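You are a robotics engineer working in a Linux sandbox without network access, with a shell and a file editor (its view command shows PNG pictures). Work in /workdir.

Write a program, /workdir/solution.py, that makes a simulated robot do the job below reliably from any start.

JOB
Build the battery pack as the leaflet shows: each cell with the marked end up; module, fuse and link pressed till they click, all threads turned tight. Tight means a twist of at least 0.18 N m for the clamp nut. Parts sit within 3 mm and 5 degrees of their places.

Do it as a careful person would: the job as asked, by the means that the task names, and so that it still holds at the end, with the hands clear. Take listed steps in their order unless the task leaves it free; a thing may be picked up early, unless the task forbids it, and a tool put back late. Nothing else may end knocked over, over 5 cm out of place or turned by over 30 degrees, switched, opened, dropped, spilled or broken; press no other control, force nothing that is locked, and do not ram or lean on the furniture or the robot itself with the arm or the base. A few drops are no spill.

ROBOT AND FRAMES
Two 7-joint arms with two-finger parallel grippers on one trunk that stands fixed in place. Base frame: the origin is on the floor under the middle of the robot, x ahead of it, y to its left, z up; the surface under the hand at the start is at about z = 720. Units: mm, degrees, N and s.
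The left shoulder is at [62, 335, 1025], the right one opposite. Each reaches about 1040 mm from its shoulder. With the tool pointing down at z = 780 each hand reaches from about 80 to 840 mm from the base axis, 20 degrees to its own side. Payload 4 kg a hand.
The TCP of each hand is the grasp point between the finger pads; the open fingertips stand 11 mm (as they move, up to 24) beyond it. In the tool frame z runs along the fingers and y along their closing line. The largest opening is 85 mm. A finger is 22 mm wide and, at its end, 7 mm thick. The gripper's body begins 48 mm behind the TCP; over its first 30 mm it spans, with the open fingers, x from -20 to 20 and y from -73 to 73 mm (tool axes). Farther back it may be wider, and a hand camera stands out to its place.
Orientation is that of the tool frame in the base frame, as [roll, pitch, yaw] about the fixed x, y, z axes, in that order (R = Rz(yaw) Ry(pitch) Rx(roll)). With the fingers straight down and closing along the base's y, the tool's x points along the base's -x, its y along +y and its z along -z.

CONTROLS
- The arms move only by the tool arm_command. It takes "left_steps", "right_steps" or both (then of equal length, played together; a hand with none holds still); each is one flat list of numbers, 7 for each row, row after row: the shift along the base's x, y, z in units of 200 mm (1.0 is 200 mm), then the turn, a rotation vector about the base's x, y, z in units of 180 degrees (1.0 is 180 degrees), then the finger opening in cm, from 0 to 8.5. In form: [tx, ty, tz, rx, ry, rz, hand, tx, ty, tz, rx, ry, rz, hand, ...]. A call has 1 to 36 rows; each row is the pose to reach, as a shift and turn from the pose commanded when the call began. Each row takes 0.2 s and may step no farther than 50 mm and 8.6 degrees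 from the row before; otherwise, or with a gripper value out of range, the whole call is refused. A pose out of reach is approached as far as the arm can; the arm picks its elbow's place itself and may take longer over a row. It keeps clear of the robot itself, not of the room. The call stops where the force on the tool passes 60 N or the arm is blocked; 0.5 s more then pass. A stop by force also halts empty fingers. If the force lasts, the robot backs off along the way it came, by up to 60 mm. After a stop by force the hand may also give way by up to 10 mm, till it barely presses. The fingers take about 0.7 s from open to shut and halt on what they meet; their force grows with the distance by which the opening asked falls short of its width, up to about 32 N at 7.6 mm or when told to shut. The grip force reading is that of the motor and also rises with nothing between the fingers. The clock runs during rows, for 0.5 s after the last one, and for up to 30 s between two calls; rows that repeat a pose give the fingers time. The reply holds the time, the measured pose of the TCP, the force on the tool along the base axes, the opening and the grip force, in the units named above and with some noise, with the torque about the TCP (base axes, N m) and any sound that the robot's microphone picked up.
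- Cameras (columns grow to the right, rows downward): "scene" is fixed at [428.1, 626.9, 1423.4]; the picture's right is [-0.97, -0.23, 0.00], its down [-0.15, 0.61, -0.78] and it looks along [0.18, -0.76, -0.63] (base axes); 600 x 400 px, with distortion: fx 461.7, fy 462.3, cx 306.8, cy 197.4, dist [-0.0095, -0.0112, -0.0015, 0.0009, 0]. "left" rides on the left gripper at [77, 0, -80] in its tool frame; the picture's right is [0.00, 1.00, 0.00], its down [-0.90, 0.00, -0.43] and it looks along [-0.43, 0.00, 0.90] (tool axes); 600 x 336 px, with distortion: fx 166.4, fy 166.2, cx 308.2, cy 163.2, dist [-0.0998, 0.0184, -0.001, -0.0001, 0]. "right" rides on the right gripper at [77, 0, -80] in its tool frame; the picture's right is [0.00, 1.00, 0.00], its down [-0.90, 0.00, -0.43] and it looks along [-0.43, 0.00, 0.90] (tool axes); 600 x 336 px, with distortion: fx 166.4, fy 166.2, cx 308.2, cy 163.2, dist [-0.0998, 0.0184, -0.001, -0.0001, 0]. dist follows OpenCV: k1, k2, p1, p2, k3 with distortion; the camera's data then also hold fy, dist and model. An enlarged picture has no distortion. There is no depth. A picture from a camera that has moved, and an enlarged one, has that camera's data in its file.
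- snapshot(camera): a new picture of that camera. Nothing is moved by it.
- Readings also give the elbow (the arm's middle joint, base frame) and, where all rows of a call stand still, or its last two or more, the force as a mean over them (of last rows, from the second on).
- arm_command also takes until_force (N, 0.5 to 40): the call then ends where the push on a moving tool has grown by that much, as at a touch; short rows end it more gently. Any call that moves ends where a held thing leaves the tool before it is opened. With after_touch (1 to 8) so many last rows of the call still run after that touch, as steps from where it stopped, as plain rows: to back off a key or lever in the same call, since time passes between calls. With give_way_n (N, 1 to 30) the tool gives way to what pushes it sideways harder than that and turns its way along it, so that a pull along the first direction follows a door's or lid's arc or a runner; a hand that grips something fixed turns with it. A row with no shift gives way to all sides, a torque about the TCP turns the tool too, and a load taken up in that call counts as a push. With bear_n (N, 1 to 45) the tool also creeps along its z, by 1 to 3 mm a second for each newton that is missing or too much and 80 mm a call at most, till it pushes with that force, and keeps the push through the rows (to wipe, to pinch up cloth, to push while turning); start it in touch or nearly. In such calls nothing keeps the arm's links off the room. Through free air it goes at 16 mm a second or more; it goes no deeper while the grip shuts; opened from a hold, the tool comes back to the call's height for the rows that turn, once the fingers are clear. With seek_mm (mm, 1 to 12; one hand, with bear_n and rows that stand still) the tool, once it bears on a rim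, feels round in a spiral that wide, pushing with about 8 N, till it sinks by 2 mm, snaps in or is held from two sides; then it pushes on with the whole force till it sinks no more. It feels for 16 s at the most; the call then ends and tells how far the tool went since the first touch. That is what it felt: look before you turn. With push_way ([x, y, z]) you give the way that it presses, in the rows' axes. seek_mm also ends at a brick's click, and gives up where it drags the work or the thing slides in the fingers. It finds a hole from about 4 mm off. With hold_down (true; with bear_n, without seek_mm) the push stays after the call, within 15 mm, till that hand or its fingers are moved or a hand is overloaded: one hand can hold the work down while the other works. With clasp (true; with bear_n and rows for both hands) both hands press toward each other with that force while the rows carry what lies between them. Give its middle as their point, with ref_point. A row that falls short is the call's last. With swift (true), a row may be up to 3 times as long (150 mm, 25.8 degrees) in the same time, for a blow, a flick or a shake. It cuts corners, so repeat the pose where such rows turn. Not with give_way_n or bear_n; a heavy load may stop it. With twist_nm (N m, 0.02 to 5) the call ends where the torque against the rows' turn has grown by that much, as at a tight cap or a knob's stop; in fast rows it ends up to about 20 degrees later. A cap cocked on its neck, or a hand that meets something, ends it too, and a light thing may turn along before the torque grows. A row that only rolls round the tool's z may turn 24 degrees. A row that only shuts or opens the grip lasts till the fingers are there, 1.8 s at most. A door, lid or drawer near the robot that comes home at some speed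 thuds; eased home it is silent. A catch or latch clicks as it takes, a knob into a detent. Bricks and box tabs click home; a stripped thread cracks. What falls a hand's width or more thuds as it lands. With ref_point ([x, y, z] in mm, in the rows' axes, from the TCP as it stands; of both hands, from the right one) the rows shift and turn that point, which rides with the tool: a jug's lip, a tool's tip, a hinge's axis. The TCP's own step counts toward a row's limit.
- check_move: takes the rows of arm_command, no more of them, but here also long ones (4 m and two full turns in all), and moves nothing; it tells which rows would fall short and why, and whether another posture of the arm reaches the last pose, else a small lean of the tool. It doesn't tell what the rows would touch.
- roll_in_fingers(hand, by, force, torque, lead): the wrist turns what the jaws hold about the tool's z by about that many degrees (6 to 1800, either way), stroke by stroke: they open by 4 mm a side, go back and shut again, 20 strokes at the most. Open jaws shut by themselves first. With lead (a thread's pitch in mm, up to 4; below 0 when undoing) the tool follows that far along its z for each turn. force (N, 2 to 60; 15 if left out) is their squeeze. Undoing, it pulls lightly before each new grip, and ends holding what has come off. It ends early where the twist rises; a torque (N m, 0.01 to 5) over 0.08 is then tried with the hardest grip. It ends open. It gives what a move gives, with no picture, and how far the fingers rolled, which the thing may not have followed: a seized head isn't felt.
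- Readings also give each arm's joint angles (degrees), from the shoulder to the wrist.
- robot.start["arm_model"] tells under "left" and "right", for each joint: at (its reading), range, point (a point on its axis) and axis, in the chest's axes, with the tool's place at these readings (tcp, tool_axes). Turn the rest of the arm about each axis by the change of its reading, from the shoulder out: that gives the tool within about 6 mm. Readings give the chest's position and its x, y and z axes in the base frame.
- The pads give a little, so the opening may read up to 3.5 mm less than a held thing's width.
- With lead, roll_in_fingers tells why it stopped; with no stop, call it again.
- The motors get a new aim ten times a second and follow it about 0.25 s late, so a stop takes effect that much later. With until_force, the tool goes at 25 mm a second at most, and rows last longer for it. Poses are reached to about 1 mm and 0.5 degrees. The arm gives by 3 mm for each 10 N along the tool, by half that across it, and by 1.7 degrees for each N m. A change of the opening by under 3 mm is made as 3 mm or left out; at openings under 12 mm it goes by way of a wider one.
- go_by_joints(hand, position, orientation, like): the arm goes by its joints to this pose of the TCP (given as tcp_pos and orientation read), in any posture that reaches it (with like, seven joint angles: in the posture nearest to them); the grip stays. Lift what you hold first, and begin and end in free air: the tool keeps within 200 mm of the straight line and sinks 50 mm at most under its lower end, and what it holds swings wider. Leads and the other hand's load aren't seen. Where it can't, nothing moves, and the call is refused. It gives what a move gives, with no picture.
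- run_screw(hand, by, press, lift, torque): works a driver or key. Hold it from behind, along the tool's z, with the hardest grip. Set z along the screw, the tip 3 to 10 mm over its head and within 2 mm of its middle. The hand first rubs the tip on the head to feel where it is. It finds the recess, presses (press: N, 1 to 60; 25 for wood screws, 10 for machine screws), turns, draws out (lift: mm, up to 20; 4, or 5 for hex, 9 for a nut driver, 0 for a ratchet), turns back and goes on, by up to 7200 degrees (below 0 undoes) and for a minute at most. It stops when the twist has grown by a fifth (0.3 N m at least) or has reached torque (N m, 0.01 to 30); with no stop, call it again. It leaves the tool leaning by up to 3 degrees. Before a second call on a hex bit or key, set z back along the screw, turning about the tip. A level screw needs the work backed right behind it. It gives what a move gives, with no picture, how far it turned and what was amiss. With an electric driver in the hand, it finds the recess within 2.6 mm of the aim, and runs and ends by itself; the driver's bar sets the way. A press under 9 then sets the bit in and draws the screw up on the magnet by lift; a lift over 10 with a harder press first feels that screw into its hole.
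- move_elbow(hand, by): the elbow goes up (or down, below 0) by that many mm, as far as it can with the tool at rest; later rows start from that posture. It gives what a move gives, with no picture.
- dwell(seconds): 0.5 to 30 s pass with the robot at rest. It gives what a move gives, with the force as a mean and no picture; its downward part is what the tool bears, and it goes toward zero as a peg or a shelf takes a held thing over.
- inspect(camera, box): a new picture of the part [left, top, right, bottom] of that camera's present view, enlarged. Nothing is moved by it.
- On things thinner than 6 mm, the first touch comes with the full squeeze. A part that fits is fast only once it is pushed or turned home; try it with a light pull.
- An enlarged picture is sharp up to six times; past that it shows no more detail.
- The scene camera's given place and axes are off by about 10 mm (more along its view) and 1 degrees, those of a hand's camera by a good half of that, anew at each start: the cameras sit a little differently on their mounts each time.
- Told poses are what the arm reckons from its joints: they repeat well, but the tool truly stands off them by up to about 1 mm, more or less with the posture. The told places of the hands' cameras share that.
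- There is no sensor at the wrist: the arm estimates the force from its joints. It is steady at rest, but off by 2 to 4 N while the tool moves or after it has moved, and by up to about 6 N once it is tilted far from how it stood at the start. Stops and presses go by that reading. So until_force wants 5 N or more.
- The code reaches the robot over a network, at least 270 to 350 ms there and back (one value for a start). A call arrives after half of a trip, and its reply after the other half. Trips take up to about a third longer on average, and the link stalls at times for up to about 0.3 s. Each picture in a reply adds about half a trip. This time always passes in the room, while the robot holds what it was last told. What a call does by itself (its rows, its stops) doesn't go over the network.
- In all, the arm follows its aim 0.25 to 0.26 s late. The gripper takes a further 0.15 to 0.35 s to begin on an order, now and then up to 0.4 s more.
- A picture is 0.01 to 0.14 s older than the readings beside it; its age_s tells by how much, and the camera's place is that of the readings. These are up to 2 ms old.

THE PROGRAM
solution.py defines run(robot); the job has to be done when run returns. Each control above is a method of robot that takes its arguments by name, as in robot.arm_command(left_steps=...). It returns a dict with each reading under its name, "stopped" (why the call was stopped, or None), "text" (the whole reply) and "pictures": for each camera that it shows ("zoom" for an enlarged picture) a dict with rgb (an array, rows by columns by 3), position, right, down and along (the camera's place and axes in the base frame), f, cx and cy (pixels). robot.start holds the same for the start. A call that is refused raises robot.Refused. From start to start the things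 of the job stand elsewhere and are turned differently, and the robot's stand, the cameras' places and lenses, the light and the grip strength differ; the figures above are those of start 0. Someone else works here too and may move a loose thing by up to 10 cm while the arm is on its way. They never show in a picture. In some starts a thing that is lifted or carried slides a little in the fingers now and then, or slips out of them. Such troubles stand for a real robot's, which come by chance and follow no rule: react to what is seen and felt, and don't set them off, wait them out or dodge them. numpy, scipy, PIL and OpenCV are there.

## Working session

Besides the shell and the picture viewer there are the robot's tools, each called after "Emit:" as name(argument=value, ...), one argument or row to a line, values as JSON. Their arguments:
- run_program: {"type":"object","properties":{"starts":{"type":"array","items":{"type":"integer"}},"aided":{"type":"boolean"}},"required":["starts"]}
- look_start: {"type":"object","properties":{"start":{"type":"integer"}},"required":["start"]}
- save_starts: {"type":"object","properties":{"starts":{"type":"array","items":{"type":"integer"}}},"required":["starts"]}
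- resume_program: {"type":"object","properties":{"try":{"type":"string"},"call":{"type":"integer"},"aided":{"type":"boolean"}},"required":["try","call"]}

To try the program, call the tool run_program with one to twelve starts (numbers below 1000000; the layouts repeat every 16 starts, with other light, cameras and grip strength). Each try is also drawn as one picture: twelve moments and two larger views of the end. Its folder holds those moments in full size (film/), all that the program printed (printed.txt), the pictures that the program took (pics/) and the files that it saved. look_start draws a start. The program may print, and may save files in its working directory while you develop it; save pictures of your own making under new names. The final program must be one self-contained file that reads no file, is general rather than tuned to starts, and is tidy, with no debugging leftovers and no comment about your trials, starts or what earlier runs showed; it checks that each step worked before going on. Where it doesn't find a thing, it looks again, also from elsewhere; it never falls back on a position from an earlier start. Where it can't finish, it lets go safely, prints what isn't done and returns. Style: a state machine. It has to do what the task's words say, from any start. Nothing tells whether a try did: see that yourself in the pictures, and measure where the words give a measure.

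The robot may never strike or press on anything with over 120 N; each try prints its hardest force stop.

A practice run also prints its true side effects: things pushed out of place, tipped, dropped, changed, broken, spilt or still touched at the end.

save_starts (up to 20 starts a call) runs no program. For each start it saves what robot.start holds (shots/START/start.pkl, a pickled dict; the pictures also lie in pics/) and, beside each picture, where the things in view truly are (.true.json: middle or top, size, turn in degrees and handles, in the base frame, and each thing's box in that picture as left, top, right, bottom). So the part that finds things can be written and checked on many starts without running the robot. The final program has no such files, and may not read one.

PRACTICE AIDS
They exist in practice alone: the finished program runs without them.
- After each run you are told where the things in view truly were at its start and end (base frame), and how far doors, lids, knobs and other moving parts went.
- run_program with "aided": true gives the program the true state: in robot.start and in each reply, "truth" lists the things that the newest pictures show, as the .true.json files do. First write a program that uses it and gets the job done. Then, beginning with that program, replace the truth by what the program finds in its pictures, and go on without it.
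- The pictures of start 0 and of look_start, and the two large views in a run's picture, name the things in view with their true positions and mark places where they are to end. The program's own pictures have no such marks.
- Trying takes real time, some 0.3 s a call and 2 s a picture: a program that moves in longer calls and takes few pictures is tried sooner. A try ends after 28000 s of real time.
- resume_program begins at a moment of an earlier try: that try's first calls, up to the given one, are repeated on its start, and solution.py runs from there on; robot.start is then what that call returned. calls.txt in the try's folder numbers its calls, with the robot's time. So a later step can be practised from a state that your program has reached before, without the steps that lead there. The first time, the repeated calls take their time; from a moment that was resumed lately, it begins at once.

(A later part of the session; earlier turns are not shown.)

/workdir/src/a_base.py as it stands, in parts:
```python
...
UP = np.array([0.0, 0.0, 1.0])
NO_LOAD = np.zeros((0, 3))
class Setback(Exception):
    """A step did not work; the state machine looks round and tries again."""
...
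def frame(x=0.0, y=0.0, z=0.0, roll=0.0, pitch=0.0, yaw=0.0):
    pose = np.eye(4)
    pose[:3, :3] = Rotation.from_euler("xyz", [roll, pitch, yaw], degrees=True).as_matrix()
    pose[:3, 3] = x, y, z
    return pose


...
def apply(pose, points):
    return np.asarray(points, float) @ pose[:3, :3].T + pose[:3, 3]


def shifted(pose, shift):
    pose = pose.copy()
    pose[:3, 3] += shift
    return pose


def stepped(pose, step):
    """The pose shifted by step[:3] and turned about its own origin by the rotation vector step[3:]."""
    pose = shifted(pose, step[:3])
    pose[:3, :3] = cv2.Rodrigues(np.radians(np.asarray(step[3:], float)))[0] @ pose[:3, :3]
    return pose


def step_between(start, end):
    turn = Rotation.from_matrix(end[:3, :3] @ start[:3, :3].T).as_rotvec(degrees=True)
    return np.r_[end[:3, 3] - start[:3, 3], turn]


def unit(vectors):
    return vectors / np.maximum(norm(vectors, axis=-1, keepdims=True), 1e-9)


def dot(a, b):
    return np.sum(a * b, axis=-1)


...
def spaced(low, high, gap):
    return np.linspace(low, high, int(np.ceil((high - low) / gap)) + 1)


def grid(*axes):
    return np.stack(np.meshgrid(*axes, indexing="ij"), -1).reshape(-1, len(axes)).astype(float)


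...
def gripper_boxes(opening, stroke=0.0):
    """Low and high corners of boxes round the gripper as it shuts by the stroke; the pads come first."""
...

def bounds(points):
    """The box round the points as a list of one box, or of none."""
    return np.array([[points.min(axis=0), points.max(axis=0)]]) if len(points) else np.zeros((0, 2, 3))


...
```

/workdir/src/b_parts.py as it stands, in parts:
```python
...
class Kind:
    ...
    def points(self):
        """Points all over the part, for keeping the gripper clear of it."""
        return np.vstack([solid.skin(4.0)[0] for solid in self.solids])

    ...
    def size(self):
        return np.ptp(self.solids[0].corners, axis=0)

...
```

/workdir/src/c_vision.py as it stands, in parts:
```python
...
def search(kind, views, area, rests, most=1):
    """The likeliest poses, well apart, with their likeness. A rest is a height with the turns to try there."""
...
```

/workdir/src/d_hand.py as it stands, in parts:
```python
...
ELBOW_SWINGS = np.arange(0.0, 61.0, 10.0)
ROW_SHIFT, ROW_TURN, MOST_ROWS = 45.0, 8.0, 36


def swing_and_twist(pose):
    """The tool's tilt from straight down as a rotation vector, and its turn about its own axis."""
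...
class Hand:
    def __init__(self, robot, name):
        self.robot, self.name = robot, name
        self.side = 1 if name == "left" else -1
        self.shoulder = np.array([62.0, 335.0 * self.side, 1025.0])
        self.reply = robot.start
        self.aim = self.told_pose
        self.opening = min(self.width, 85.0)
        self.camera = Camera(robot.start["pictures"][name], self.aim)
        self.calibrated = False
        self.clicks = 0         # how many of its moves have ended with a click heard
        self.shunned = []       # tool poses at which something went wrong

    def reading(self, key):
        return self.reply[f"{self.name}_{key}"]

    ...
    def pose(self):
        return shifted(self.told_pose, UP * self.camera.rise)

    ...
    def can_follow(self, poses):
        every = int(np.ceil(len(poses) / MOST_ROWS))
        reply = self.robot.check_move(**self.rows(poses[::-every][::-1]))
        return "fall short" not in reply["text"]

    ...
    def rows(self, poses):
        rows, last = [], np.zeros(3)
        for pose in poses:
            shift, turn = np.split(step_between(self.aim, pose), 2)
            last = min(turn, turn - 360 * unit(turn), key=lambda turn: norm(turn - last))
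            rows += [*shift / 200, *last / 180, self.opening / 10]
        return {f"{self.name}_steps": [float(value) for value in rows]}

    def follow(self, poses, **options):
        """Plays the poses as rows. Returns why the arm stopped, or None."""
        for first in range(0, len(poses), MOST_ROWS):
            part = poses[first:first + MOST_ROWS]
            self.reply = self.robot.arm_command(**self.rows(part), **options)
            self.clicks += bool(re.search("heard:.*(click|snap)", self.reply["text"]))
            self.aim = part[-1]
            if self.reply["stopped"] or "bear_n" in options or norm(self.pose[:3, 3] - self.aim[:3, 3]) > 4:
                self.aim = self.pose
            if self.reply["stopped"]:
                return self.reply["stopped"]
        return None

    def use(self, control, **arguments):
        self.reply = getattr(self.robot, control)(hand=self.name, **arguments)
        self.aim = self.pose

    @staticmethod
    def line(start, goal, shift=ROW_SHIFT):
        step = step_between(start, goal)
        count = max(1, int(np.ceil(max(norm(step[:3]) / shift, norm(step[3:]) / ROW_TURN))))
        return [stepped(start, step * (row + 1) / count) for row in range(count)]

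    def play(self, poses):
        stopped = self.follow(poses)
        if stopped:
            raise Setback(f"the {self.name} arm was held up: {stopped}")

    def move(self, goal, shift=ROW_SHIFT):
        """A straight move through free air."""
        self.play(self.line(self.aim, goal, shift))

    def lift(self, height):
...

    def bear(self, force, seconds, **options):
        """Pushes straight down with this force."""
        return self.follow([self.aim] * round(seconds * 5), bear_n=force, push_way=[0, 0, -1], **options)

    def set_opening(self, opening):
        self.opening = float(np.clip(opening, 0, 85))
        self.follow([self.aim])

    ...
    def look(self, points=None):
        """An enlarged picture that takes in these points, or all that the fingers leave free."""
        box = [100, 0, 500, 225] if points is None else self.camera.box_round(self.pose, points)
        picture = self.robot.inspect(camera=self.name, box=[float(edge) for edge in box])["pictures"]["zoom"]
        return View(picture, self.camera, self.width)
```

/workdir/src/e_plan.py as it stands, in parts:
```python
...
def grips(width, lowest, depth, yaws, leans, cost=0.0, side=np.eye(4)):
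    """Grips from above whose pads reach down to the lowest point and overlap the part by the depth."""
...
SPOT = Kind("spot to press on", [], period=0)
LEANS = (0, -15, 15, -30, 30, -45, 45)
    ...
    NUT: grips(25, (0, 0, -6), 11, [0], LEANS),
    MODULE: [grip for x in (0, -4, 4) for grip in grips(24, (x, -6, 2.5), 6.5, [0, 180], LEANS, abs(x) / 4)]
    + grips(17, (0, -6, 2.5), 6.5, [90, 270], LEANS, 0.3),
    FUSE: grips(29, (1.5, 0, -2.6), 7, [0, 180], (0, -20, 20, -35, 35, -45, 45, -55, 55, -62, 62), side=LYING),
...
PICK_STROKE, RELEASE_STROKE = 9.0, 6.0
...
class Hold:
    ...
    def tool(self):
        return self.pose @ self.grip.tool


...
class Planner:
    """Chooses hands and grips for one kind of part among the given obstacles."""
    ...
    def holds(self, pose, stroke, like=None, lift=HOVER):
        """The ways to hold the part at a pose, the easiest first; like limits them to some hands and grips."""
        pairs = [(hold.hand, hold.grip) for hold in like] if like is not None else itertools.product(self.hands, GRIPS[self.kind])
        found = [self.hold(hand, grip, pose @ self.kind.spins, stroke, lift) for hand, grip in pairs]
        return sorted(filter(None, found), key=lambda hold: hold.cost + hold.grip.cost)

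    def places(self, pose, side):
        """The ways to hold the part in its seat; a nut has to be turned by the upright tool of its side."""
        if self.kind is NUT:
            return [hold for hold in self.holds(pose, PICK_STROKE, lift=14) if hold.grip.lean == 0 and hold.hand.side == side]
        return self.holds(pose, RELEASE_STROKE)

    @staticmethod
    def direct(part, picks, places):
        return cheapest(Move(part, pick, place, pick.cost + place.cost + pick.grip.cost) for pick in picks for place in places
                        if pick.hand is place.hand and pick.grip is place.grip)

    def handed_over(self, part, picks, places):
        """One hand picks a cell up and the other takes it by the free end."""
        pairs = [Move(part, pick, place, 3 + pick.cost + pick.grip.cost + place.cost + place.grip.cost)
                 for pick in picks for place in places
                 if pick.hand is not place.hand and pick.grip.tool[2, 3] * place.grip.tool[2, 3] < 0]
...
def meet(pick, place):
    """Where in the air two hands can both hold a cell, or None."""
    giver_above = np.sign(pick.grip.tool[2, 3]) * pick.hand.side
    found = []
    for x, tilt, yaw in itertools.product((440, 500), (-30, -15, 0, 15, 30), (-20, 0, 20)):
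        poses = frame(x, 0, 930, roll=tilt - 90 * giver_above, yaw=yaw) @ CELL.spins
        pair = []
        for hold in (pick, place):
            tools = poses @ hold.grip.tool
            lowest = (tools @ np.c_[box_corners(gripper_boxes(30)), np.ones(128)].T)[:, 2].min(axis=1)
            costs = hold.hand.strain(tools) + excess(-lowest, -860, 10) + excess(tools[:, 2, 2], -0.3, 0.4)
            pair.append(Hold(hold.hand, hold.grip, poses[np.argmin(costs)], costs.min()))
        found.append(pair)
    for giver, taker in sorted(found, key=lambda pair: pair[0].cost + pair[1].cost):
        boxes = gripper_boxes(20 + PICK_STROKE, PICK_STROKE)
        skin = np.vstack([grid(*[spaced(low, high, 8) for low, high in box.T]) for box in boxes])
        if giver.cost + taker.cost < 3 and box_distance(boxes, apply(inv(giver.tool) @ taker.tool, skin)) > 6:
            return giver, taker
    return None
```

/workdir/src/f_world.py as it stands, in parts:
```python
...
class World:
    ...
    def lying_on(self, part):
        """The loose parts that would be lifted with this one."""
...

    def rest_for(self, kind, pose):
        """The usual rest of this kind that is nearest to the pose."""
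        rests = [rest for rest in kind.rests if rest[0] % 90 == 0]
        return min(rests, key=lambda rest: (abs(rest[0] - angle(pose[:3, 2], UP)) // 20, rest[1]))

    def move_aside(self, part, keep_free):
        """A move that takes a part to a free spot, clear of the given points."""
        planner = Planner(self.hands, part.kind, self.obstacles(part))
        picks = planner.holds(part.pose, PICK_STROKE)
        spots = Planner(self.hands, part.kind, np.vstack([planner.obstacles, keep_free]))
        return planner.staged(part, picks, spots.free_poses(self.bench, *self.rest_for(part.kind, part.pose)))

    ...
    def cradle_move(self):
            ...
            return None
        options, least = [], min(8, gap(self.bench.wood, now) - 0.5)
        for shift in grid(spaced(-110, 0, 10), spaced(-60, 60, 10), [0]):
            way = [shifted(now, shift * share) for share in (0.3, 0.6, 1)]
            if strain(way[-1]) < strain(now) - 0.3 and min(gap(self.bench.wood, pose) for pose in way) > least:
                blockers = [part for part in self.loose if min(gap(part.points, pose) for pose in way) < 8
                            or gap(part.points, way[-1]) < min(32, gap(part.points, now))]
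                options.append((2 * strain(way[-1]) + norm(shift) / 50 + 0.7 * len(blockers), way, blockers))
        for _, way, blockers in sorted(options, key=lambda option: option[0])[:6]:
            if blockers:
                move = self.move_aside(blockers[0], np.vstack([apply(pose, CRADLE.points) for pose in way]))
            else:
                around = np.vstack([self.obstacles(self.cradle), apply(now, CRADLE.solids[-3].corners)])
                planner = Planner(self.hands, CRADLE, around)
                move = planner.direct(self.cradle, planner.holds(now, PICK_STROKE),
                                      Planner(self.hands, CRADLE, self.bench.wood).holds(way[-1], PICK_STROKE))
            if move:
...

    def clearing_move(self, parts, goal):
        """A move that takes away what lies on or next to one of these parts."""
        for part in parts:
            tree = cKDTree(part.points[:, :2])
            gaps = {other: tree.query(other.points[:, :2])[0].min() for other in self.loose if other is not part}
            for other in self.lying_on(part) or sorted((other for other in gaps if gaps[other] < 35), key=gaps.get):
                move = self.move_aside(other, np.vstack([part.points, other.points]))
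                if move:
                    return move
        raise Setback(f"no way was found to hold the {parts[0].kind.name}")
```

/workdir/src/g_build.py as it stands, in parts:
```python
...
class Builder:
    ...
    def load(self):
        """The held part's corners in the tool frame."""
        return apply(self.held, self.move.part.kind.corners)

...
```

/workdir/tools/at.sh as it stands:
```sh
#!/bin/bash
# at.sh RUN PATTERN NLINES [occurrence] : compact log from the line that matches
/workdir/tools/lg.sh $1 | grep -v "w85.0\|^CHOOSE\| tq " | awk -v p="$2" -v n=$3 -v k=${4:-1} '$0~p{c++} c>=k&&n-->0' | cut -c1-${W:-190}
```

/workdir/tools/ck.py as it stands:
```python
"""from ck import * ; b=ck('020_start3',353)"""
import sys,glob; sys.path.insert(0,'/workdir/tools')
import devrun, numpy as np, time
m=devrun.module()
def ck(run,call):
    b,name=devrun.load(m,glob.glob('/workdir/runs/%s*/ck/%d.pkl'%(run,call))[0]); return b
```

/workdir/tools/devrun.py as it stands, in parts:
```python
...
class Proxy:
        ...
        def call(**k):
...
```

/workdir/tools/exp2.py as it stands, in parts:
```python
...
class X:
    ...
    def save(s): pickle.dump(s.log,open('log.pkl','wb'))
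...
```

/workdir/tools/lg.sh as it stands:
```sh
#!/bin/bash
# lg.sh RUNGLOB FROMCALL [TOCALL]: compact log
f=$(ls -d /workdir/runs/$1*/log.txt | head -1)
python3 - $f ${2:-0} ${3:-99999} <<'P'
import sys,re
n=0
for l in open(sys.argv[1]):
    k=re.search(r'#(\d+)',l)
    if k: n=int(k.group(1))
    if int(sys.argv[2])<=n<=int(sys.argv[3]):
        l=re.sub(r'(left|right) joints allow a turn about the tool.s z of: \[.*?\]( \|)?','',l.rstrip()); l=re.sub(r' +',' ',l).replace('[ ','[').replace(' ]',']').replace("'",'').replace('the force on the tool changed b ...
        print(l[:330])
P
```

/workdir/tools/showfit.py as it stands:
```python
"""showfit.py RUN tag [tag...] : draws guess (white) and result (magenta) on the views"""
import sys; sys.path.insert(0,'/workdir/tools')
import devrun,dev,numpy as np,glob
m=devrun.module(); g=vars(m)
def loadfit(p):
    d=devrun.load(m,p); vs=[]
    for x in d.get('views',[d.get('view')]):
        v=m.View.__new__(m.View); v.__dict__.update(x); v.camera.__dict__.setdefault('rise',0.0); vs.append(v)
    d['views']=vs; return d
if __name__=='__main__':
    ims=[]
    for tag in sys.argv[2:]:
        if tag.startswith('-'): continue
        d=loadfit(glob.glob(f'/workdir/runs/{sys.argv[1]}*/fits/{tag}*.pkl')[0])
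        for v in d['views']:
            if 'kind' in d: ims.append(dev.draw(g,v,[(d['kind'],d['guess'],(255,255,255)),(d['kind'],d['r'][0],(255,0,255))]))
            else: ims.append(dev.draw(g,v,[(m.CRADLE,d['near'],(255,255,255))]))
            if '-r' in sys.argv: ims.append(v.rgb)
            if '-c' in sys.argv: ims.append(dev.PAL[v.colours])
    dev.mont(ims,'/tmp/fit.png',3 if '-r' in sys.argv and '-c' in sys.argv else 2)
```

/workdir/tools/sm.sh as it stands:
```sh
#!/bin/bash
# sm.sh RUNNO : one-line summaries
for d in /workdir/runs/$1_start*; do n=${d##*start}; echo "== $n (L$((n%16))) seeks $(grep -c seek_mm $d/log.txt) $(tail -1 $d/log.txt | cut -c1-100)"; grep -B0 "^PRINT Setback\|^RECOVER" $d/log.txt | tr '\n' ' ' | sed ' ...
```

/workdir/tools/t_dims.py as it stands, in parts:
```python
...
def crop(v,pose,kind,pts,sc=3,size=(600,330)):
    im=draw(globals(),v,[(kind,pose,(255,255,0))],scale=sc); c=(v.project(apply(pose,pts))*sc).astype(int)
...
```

```bash
cd /workdir; W=250 tools/at.sh 027_start330 "FETCH.*strip" 40; ls runs/027_start330/ck | sort -n | tail -8; ls runs/027_start330/fits | sort -n | tail -8;  python3 -c "
import json,glob
for s in (1,4,5,10,15):
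  for f in glob.glob('shots/%d/pics/*scene*.true.json'%s):
    d=json.load(open(f)); 
    for t in [v for v in d.values() if isinstance(v,list)][0]:
        if t['name'] in('cell clamp','contact strip'): print(s,{k:v for k,v in t.items() if k not in('box','size')})
"
```

```text
FETCH #285 t538 contact strip>[543. 280.78] [618.71 -7.22 734.22] l+15/-10:0.2 l+15/-180:0.0
 #287 t545 r p[400.2 -519.1 1018.5] w84.6 F[1 -1 -1] j[-15 4 71 175]
 #289 t550 l p[617.5 -6.8 823.7] w23.8 F[1 1 0] j[-49 54 63 126]
 fit 290_p11 confirm contact strip step [-0.69 0.62 0.01 -0. -0. 0.69] [0.86 0.68] err [-0.7 0.35 -0.03] tilt 4.3/2
 #291 t552 l p[616.6 -6.1 808.2] w23.8 F[1 1 0] j[-48 55 61 125]
 #292 t555 l {uf8} p[616.3 -5.8 763.1] w23.8 F[1 0 1] j[-47 58 57 121]
 #293 t556 l p[616.3 -5.7 763.8] w16.0 F[1 1 2] j[-47 58 57 122]
 #294 t558 l p[616.6 -6.5 823.4] w16.0 F[1 1 -1] j[-49 55 63 125]
SET_DOWN #294 t558
 #296 t566 l p[547.3 280.9 865.1] w16.0 F[1 1 0] j[-14 8 76 -11]
 fit 297_o21 check_hold contact strip step [0.42 -0. 0.05 0.01 -0.03 -0.01] [0.35] err [-0.98 1.88 -0.06] tilt 0.2/7
 #298 t568 l p[547. 280.9 792.5] w16.0 F[0 0 0] j[-12 8 67 -11]
 #299 t571 l {uf6} p[546.9 280.9 763.2] w16.0 F[0 1 0] j[-13 10 63 -12] STOP10: TOUCH
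PRINT Setback in set_down: the contact strip came down on something
 truth [(cradle, [731, 42, 765], 0), (cell, [753, 77, 764], 0), (cell, [749, 4, 764], 180), (cell, [747, -20, 764], 0), (cell, [752, 52, 764], 180), (cell, [750, 29, 764], 0), (cell, [755, 100, 764], 180), (cell, [757, 124, 764], 0), (cell, [745, -43
RECOVER #299 t571
 #300 t575 l p[546.9 280.6 879.4] w16.0 F[1 1 0] j[-14 8 78 -11]
SET_DOWN #300 t575
 #302 t577 l p[604.9 281. 865.6] w16.0 F[0 1 1] j[-13 8 84 -10]
 fit 303_o22 check_hold contact strip step [-0.02 -0. -0.2 0. -0.03 -0.01] [0.31] err [-0.28 2.05 0.58] tilt 0.1/7
 #304 t579 l p[604.2 280.2 793.2] w16.0 F[0 0 0] j[-12 8 75 -10]
 #305 t582 l {uf6} p[604.7 280.6 763.3] w16.0 F[0 0 1] j[-12 9 72 -10] STOP10: TOUCH
PRINT Setback in set_down: the contact strip came down on something
 truth [(cradle, [731, 42, 765], 0), (cell, [753, 77, 764], 0), (cell, [749, 4, 764], 180), (cell, [747, -20, 764], 0), (cell, [752, 52, 764], 180), (cell, [750, 29, 764], 0), (cell, [755, 100, 764], 180), (cell, [757, 124, 764], 0), (cell, [745, -43
RECOVER #305 t582
 #306 t586 l p[604.2 280.6 879.2] w16.0 F[0 0 -2] j[-12 7 86 -10]
SET_DOWN #306 t586
 #308 t593 l p[596.5 281.2 865.2] w16.0 F[0 -1 0] j[-51 54 47 131]
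 fit 309_o23 check_hold contact strip step [0.21 0.01 -0.06 -0. -0.04 -0.] [0.56] err [-0.88 0.02 0.53] tilt 0.1/6
 #310 t595 l p[597.6 280.3 793.1] w16.0 F[0 1 1] j[-44 63 39 122]
 #311 t598 l {uf6} p[598.1 279.9 763.5] w16.0 F[-1 0 0] j[-41 67 35 118] STOP10: TOUCH
PRINT Setback in set_down: the contact strip came down on something
 truth [(cradle, [731, 42, 765], 0), (cell, [753, 77, 764], 0), (cell, [749, 4, 764], 180), (cell, [747, -20, 764], 0), (cell, [752, 52, 764], 180), (cell, [750, 29, 764], 0), (cell, [755, 100, 764], 180), (cell, [757, 124, 764], 0), (cell, [745, -43
RECOVER #311 t598
 #312 t602 l p[597.8 280.6 878.5] w16.0 F[1 0 -2] j[-53 52 49 132]
SET_DOWN #312 t602
 #314 t604 l p[538.4 282. 864.8] w16.0 F[2 1 1] j[-52 55 41 125]
 fit 315_o24 check_hold contact strip step [0.15 0.01 -0.15 -0. -0.04 -0.] [0.56] err [-0.94 0.21 0.23] tilt 0.1/7
 #316 t607 l p[539. 281.6 793.1] w16.0 F[0 1 1] j[-41 68 31 113]
 #317 t609 l {uf6} p[539.8 281.4 763.5] w16.0 F[2 1 2] j[-37 74 28 106] STOP9: TOUCH
285.pkl
299.pkl
305.pkl
311.pkl
317.pkl
323.pkl
329.pkl
335.pkl
290_p11.pkl
297_o21.pkl
303_o22.pkl
309_o23.pkl
315_o24.pkl
321_o25.pkl
327_o26.pkl
333_o27.pkl
1 {'name': 'cell clamp', 'centre': [585.0, -50.0, 726.0], 'yaw': -90.0, 'tilt': 0, 'foot_top_z': [720.0, 733.0]}
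1 {'name': 'contact strip', 'centre': [542.0, 14.0, 738.0], 'yaw': 105.0, 'tilt': 1, 'foot_top_z': [728.0, 748.0]}
4 {'name': 'cell clamp', 'centre': [638.0, -4.0, 726.0], 'yaw': -89.0, 'tilt': 0, 'foot_top_z': [720.0, 733.0]}
4 {'name': 'contact strip', 'centre': [579.0, -6.0, 738.0], 'yaw': -111.0, 'tilt': 1, 'foot_top_z': [729.0, 747.0]}
5 {'name': 'cell clamp', 'centre': [635.0, -100.0, 726.0], 'yaw': -90.0, 'tilt': 0, 'foot_top_z': [720.0, 733.0]}
5 {'name': 'contact strip', 'centre': [594.0, -105.0, 738.0], 'yaw': 79.0, 'tilt': 1, 'foot_top_z': [729.0, 747.0]}
10 {'name': 'cell clamp', 'centre': [631.0, -1.0, 726.0], 'yaw': 82.0, 'tilt': 0, 'foot_top_z': [720.0, 733.0]}
10 {'name': 'contact strip', 'centre': [619.0, -7.0, 738.0], 'yaw': -100.0, 'tilt': 2, 'foot_top_z': [729.0, 747.0]}
15 {'name': 'cell clamp', 'centre': [635.0, 0.0, 726.0], 'yaw': -90.0, 'tilt': 0, 'foot_top_z': [720.0, 733.0]}
15 {'name': 'contact strip', 'centre': [603.0, -76.0, 736.0], 'yaw': 112.0, 'tilt': 15, 'foot_top_z': [720.0, 753.0]}
```

```bash
cd /workdir; grep "truth" runs/027_start330/log.txt | sed -E "s/.*(\('clamp'.*'strip'[^)]*\)).*/\1/" | head; tools/py tools/showfit.py 027_start330 290_p11 297_o21 309_o23 2>&1 | tail -3
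```

```text
('clamp', [530, 272, 728], 6), ('strip', [542, 281, 738], 7)
('clamp', [588, 272, 728], 6), ('strip', [600, 281, 738], 7)
('clamp', [614, 289, 728], 6), ('strip', [602, 280, 738], 6)
('clamp', [556, 290, 728], 6), ('strip', [544, 282, 738], 7)
('clamp', [529, 273, 728], 6), ('strip', [541, 282, 738], 7)
('clamp', [588, 271, 728], 6), ('strip', [600, 280, 738], 6)
('clamp', [614, 289, 728], 6), ('strip', [602, 281, 738], 6)
```

View /tmp/fit.png

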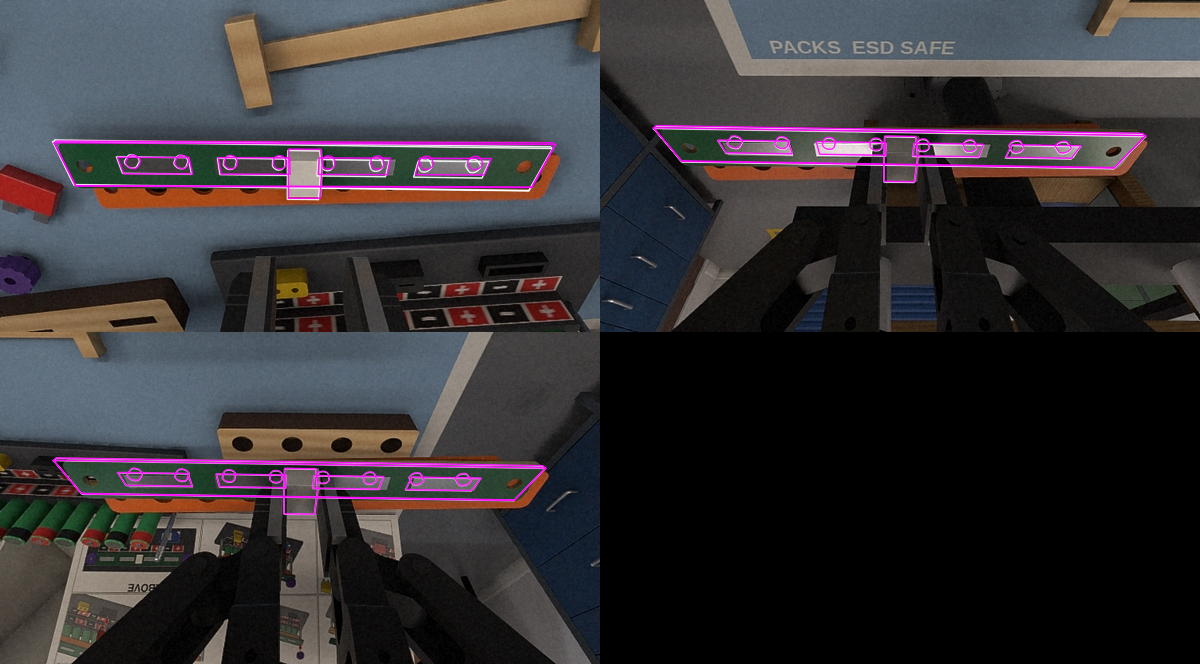

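```bash
cd /workdir; tools/sm.sh 027 | grep -A8 "== 333" | cut -c1-180; grep -n "^[A-Z]" runs/027_start333/log.txt | sed -n '38,62p' | cut -c1-150; ls runs/027_start333/ck | sort -n | tr '\n' ' '; cat tools/plotw.py | head -30
```

```text
== 333 (L13) seeks 6 END t1596 ['right nut', 'left nut', 'guard module', 'fuse', 'link']
   choose: no way was found to hold the nut -- RECOVER #351 t681 -- 
   choose: no way was found to hold the nut -- RECOVER #437 t825 -- 
   choose: no way was found to hold the nut -- RECOVER #522 t967 -- 
   choose: no way was found to hold the nut -- RECOVER #607 t1110 -- 
   choose: no way was found to hold the nut -- RECOVER #692 t1254 -- 
   choose: no way was found to hold the nut -- RECOVER #777 t1396 -- 
   draw_cradle: the fingers shut to 0 mm, not to 36 mm -- RECOVER #888 t1596 
242:EXAMINE #279 t525
248:CHOOSE #288 t547
249:FETCH #288 t547 clamp>clamp [614.22 100.19 732.52] l+45/-94:0.0 l+45/-90:0.8
256:INSERT #295 t563
266:RELEASE #306 t584
270:CHOOSE #309 t588
271:EXAMINE #309 t588
276:CHOOSE #316 t606
277:FETCH #316 t606 contact strip>contact strip [575.05 351.15 725.44] l+30/162:0.2 l+30/0:0.3
284:INSERT #323 t620
294:RELEASE #334 t645
298:CHOOSE #337 t649
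299:EXAMINE #337 t649
304:CHOOSE #345 t667
305:EXAMINE #345 t667
309:CHOOSE #351 t681
310:PRINT Setback in choose: no way was found to hold the nut
312:RECOVER #351 t681
318:UNFOLD #356 t690
321:SURVEY #358 t699
346:CHOOSE #425 t793
347:EXAMINE #425 t793
351:CHOOSE #431 t811
352:EXAMINE #431 t811
356:CHOOSE #437 t825
79.pkl 88.pkl 101.pkl 108.pkl 122.pkl 129.pkl 143.pkl 150.pkl 164.pkl 171.pkl 185.pkl 192.pkl 206.pkl 213.pkl 227.pkl 240.pkl 251.pkl 266.pkl 279.pkl 288.pkl 295.pkl 309.pkl 316.pkl 323.pkl 337.pkl 345.pkl 351.pkl 425.pkl 431.pkl 437.pkl 510.pkl 516.pkl 522.pkl 595.pkl 601.pkl 607.pkl 680.pkl 686.pkl 692.pkl 765.pkl 771.pkl 777.pkl 850.pkl 856.pkl 862.pkl 876.pkl 888.pkl from ck import *
import cv2
def plot(w,path='/tmp/w.png',extra=None):
    s=1.1; img=np.full((int(520*s),int(1150*s),3),255,np.uint8)
    def px(p): return np.c_[(480-p[:,1])*s,(900-p[:,0])*s].astype(int)
    def dots(p,c):
        for u,v in px(p): cv2.circle(img,(int(u),int(v)),1,c,-1)
    dots(w.bench.mat,(250,225,200)); dots(w.bench.boards[w.bench.boards[:,2]<725],(0,0,0))
    wd=w.bench.wood
    for z in np.unique(wd[:,2]): dots(wd[wd[:,2]==z],(0,int(max(0,200-2.5*(z-720))),200))
    dots(w.cradle.points[w.cradle.points[:,2]<734],(90,90,90))
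    for p in w.loose: dots(p.points,{'cell':(0,160,0),'clamp':(0,120,255),'contact strip':(0,90,0),'nut':(160,0,120),'guard module':(200,0,0),'fuse':(0,0,255),'link':(0,220,220)}[p.kind.name])
    if extra is not None: dots(extra,(255,0,255))
    if path: cv2.imwrite(path,img)
    return img
if __name__=='__main__':
    a=sys.argv[1:]; cv2.imwrite('/tmp/w.png',np.vstack([plot(ck(r,int(c)).world,None) for r,c in zip(a[::2],a[1::2])]))
```

```bash
cd /workdir; tools/py tools/plotw.py 027_start333 351 027_start333 862; cat > /tmp/m.py <<'E'
from PIL import Image
a=Image.open('/tmp/w.png'); print(a.size)
import glob
b=Image.open(glob.glob('/workdir/shots/13/pics/*right.png')[0]).resize((1200,672))
c=Image.new('RGB',(a.size[0],a.size[1]+400)); c.paste(a,(0,0)); c.paste(b.crop((0,60,1200,460)),(0,a.size[1])); c.save('/tmp/w.png')
E
python3 /tmp/m.py
```

```text
(1265, 1144)
```

View /tmp/w.png

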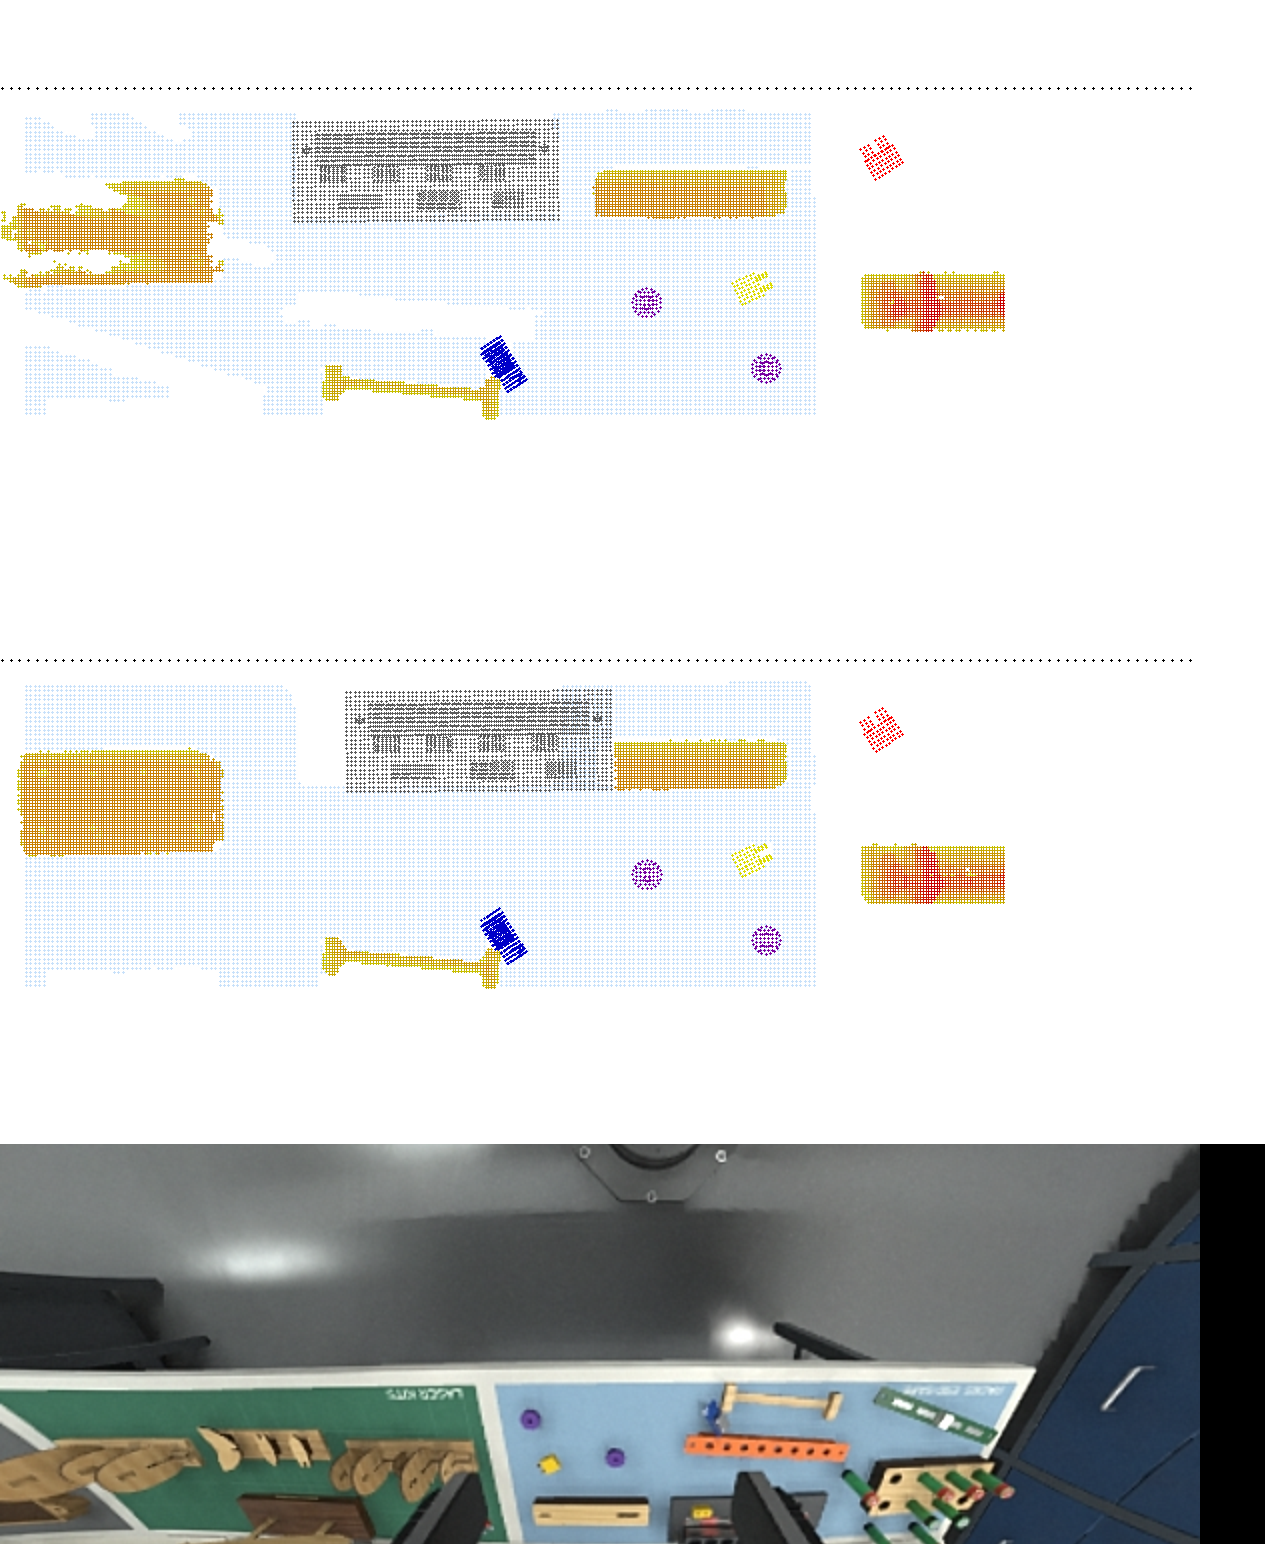

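```bash
cd /workdir; cp -r src /tmp/src_ctx8; python3 - <<'E'
import re
def sub(path,old,new,count=1):
    s=open(path).read(); assert s.count(old)>=1,(path,old); assert count!=1 or s.count(old)==1,(path,old,s.count(old)); open(path,'w').write(s.replace(old,new))
H='src/d_hand.py'
sub(H,"ROW_SHIFT, ROW_TURN, MOST_ROWS = 45.0, 8.0, 36\n","""ROW_SHIFT, ROW_TURN, MOST_ROWS = 45.0, 8.0, 36
# A hand that pushes down gives like a spring, upward and away from its shoulder.
STIFFNESS, SLANT = 1.6, 0.45
""")
sub(H,"self.aim = self.told_pose\n","self.aim = self.told_pose       # the pose last commanded\n")
sub(H,"self.clicks = 0         # how many of its moves have ended with a click heard\n        self.shunned = []       # tool poses at which something went wrong",
      "self.clicked = False\n        self.shunned = []               # tool poses at which something went wrong")
sub(H,"""    def reading(self, key):""","""    def call(self, control, **arguments):
        reply = getattr(self.robot, control)(**arguments)
        self.clicked |= bool(re.search("heard:.*(click|snap)", reply["text"]))
        return reply

    def reading(self, key):""")
sub(H,"""        reply = self.robot.check_move(**self.rows(poses[::-every][::-1]))
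        return "fall short" not in reply["text"]""","""        return "fall short" not in self.call("check_move", **self.rows(poses[::-every][::-1]))["text"]""")
s=open(H).read()
a=s.index("    def follow(self, poses"); b=s.index("    @staticmethod\n    def line")
s=s[:a]+'''    def follow(self, poses, **options):
        """Plays the poses as rows. Returns why the arm stopped, or None."""
        for first in range(0, len(poses), MOST_ROWS):
            part = poses[first:first + MOST_ROWS]
            self.reply = self.call("arm_command", **self.rows(part), **options)
            stopped = self.reply["stopped"]
            if stopped:
                way = unit((part[-1] - self.aim)[:3, 3])
                reached = shifted(self.aim, way * dot(way, (self.pose - self.aim)[:3, 3]))
                self.aim = reached if "row's line" in stopped else self.pose
                return stopped
            self.aim = part[-1]
        return None

    def use(self, control, **arguments):
        self.reply = self.call(control, hand=self.name, **arguments)
        self.aim = self.pose

'''+s[b:]
a=s.index("    def play(self, poses"); b=s.index("    def move(self, goal")
s=s[:a]+'''    def play(self, poses):
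        """Follows poses through free air, where the readings also tell what has truly been commanded."""
        stopped = self.follow(poses)
        if stopped:
            raise Setback(f"the {self.name} arm was held up: {stopped}")
        error = step_between(self.aim, self.pose)
        self.aim = stepped(self.aim, error * (1 if norm(error) > 2.5 else 0.35))

'''+s[b:]
a=s.index("    def bear(self, force"); b=s.index("    def set_opening")
s=s[:a]+'''    def bear(self, force, seconds, slant=SLANT, **options):
        """Pushes down with this force; with the slant, the push has no sideways part. Tells whether it was stopped."""
        way = -UP - slant * unit((self.aim[:3, 3] - self.shoulder) * [1, 1, 0])
        if self.follow([self.aim] * round(seconds * 5), bear_n=force, push_way=unit(way).tolist(), **options):
            return True
        sprung = self.reading("force")[2] / (STIFFNESS * (1 - SLANT * slant))
        self.aim = shifted(self.aim, way * (self.aim[2, 3] - self.pose[2, 3] + sprung))
        return False

    def ease(self):
        """Takes the push off and leaves the tool where it stands."""
        self.follow(self.line(self.aim, self.pose, 5))

    def press(self, forces):
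        """Pushes with one force after the other till there is a click."""
        for force in forces:
            if not self.clicked:
                self.bear(force, 3)
        self.ease()

'''+s[b:]
s=s.replace('''picture = self.robot.inspect(camera=self.name, box=[float(edge) for edge in box])["pictures"]["zoom"]''','''picture = self.call("inspect", camera=self.name, box=[float(edge) for edge in box])["pictures"]["zoom"]''')
open(H,'w').write(s)

A='src/a_base.py'
sub(A,'''def bounds(points):''','''def gripper_points(opening, margin=0.0):
    """Points that fill the gripper and a margin round it."""
    boxes = gripper_boxes(opening) + [[-margin] * 3, [margin] * 3]
    return np.vstack([grid(*[spaced(low, high, 8) for low, high in box.T]) for box in boxes])


def bounds(points):''')

P='src/e_plan.py'
sub(P,"""    MODULE: [grip for x in (0, -4, 4) for grip in grips(24, (x, -6, 2.5), 6.5, [0, 180], LEANS, abs(x) / 4)]
    + grips(17, (0, -6, 2.5), 6.5, [90, 270], LEANS, 0.3),""","""    MODULE: [grip for x in (0, -4, 4, -8, 8) for grip in grips(24, (x, -6, 2.5), 6.5, [0, 180], LEANS, (x / 4.5) ** 2)]
    + grips(17, (0, -6, 2.5), 6.5, [90, 270], LEANS, 0.3) + grips(46, (0, 0, -6.5), 6.5, [0, 180], LEANS, 3),""")
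sub(P,"""    for giver, taker in sorted(found, key=lambda pair: pair[0].cost + pair[1].cost):
        boxes = gripper_boxes(20 + PICK_STROKE, PICK_STROKE)
        skin = np.vstack([grid(*[spaced(low, high, 8) for low, high in box.T]) for box in boxes])
""","""    boxes, skin = gripper_boxes(20 + PICK_STROKE, PICK_STROKE), gripper_points(20 + PICK_STROKE)
    for giver, taker in sorted(found, key=lambda pair: pair[0].cost + pair[1].cost):
""")

W='src/f_world.py'
sub(W,'''    def rest_for(self''','''    def lying_under(self, part):
        return next((other for other in self.loose if other is not part and part in self.lying_on(other)), None)

    def rest_for(self''')
s=open(W).read()
a=s.index("        for _, way, blockers in sorted(options"); b=s.index("    def clearing_move")
s=s[:a]+'''        options.sort(key=lambda option: option[0])
        for _, way, blockers in (options.pop(0) for _ in range(8) if options):
            if blockers:
                move = self.move_aside(blockers[0], np.vstack([apply(pose, CRADLE.points) for pose in way]))
                options = [option for option in options if blockers[0] not in option[2]]
            else:
                around = np.vstack([self.obstacles(self.cradle), apply(now, CRADLE.solids[-3].corners)])
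                planner = Planner(self.hands, CRADLE, around)
                move = planner.direct(self.cradle, planner.holds(now, PICK_STROKE),
                                      Planner(self.hands, CRADLE, self.bench.wood).holds(way[-1], PICK_STROKE))
            if move:
                return move
        return None

    def fingertip_hold(self, hands, spots, extra=NO_LOAD):
        """How one of these hands can set its shut fingertips on one of these points, the earlier the better."""
        obstacles = np.vstack([self.obstacles(), extra])
        planner = Planner(hands, SPOT, obstacles[obstacles[:, 2] > spots[0][2] + 2])
        hold = next((holds[0] for holds in (planner.holds(frame(*spot), 0) for spot in spots) if holds), None)
        if not hold:
            raise Setback("no spot was found to press on")
        return hold

    def peeling_hold(self, holder, lower, upper, tool):
        """How a hand can hold the lower part down while the upper is lifted by the other, which stands at tool."""
        half = lower.kind.size / 2
        spots = grid(spaced(-half[0] - 3, half[0] + 3, 2), spaced(-half[1], half[1], 12), [lower.kind.solids[0].top])
        merit = np.abs(spots) @ (1, 0.08, 0)
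        spots = apply(lower.pose, spots[np.argsort(merit)])
        free = cKDTree(upper.points[:, :2]).query(spots[:, :2])[0] > 12.5
        free &= holder.side * (spots[:, 1] - tool[1, 3]) > 60
        gripper = apply(tool, gripper_points(20, margin=12))
        swept = [upper.points + UP * lift for lift in (5, 15, 25)] + [gripper - UP * drop for drop in (-25, 0, 60)]
        return self.fingertip_hold([holder], spots[free], np.vstack(swept))

'''+s[b:]
open(W,'w').write(s)
E
sed -n 1,12p src/g_build.py
```

```text
# ---------------------------------------------------------------- the state machine

CRUISE = TABLE + 118          # gripper and load cross the bench above this height
MOST_SETBACKS = 24
PITCH = 1.0
PUSH_FITS = (MODULE, FUSE, LINK)

# Yaw, lean, aim in front of the label, and height of the poses from which a camera is calibrated.
LABEL_STATIONS = [(0, 10, 0, 880), (45, 25, 0, 890), (70, -10, 30, 880), (110, -35, 30, 880), (165, -25, 50, 880)]
# Position, yaw and lean of the left hand's poses for looking over the bench; the right hand mirrors them.
```

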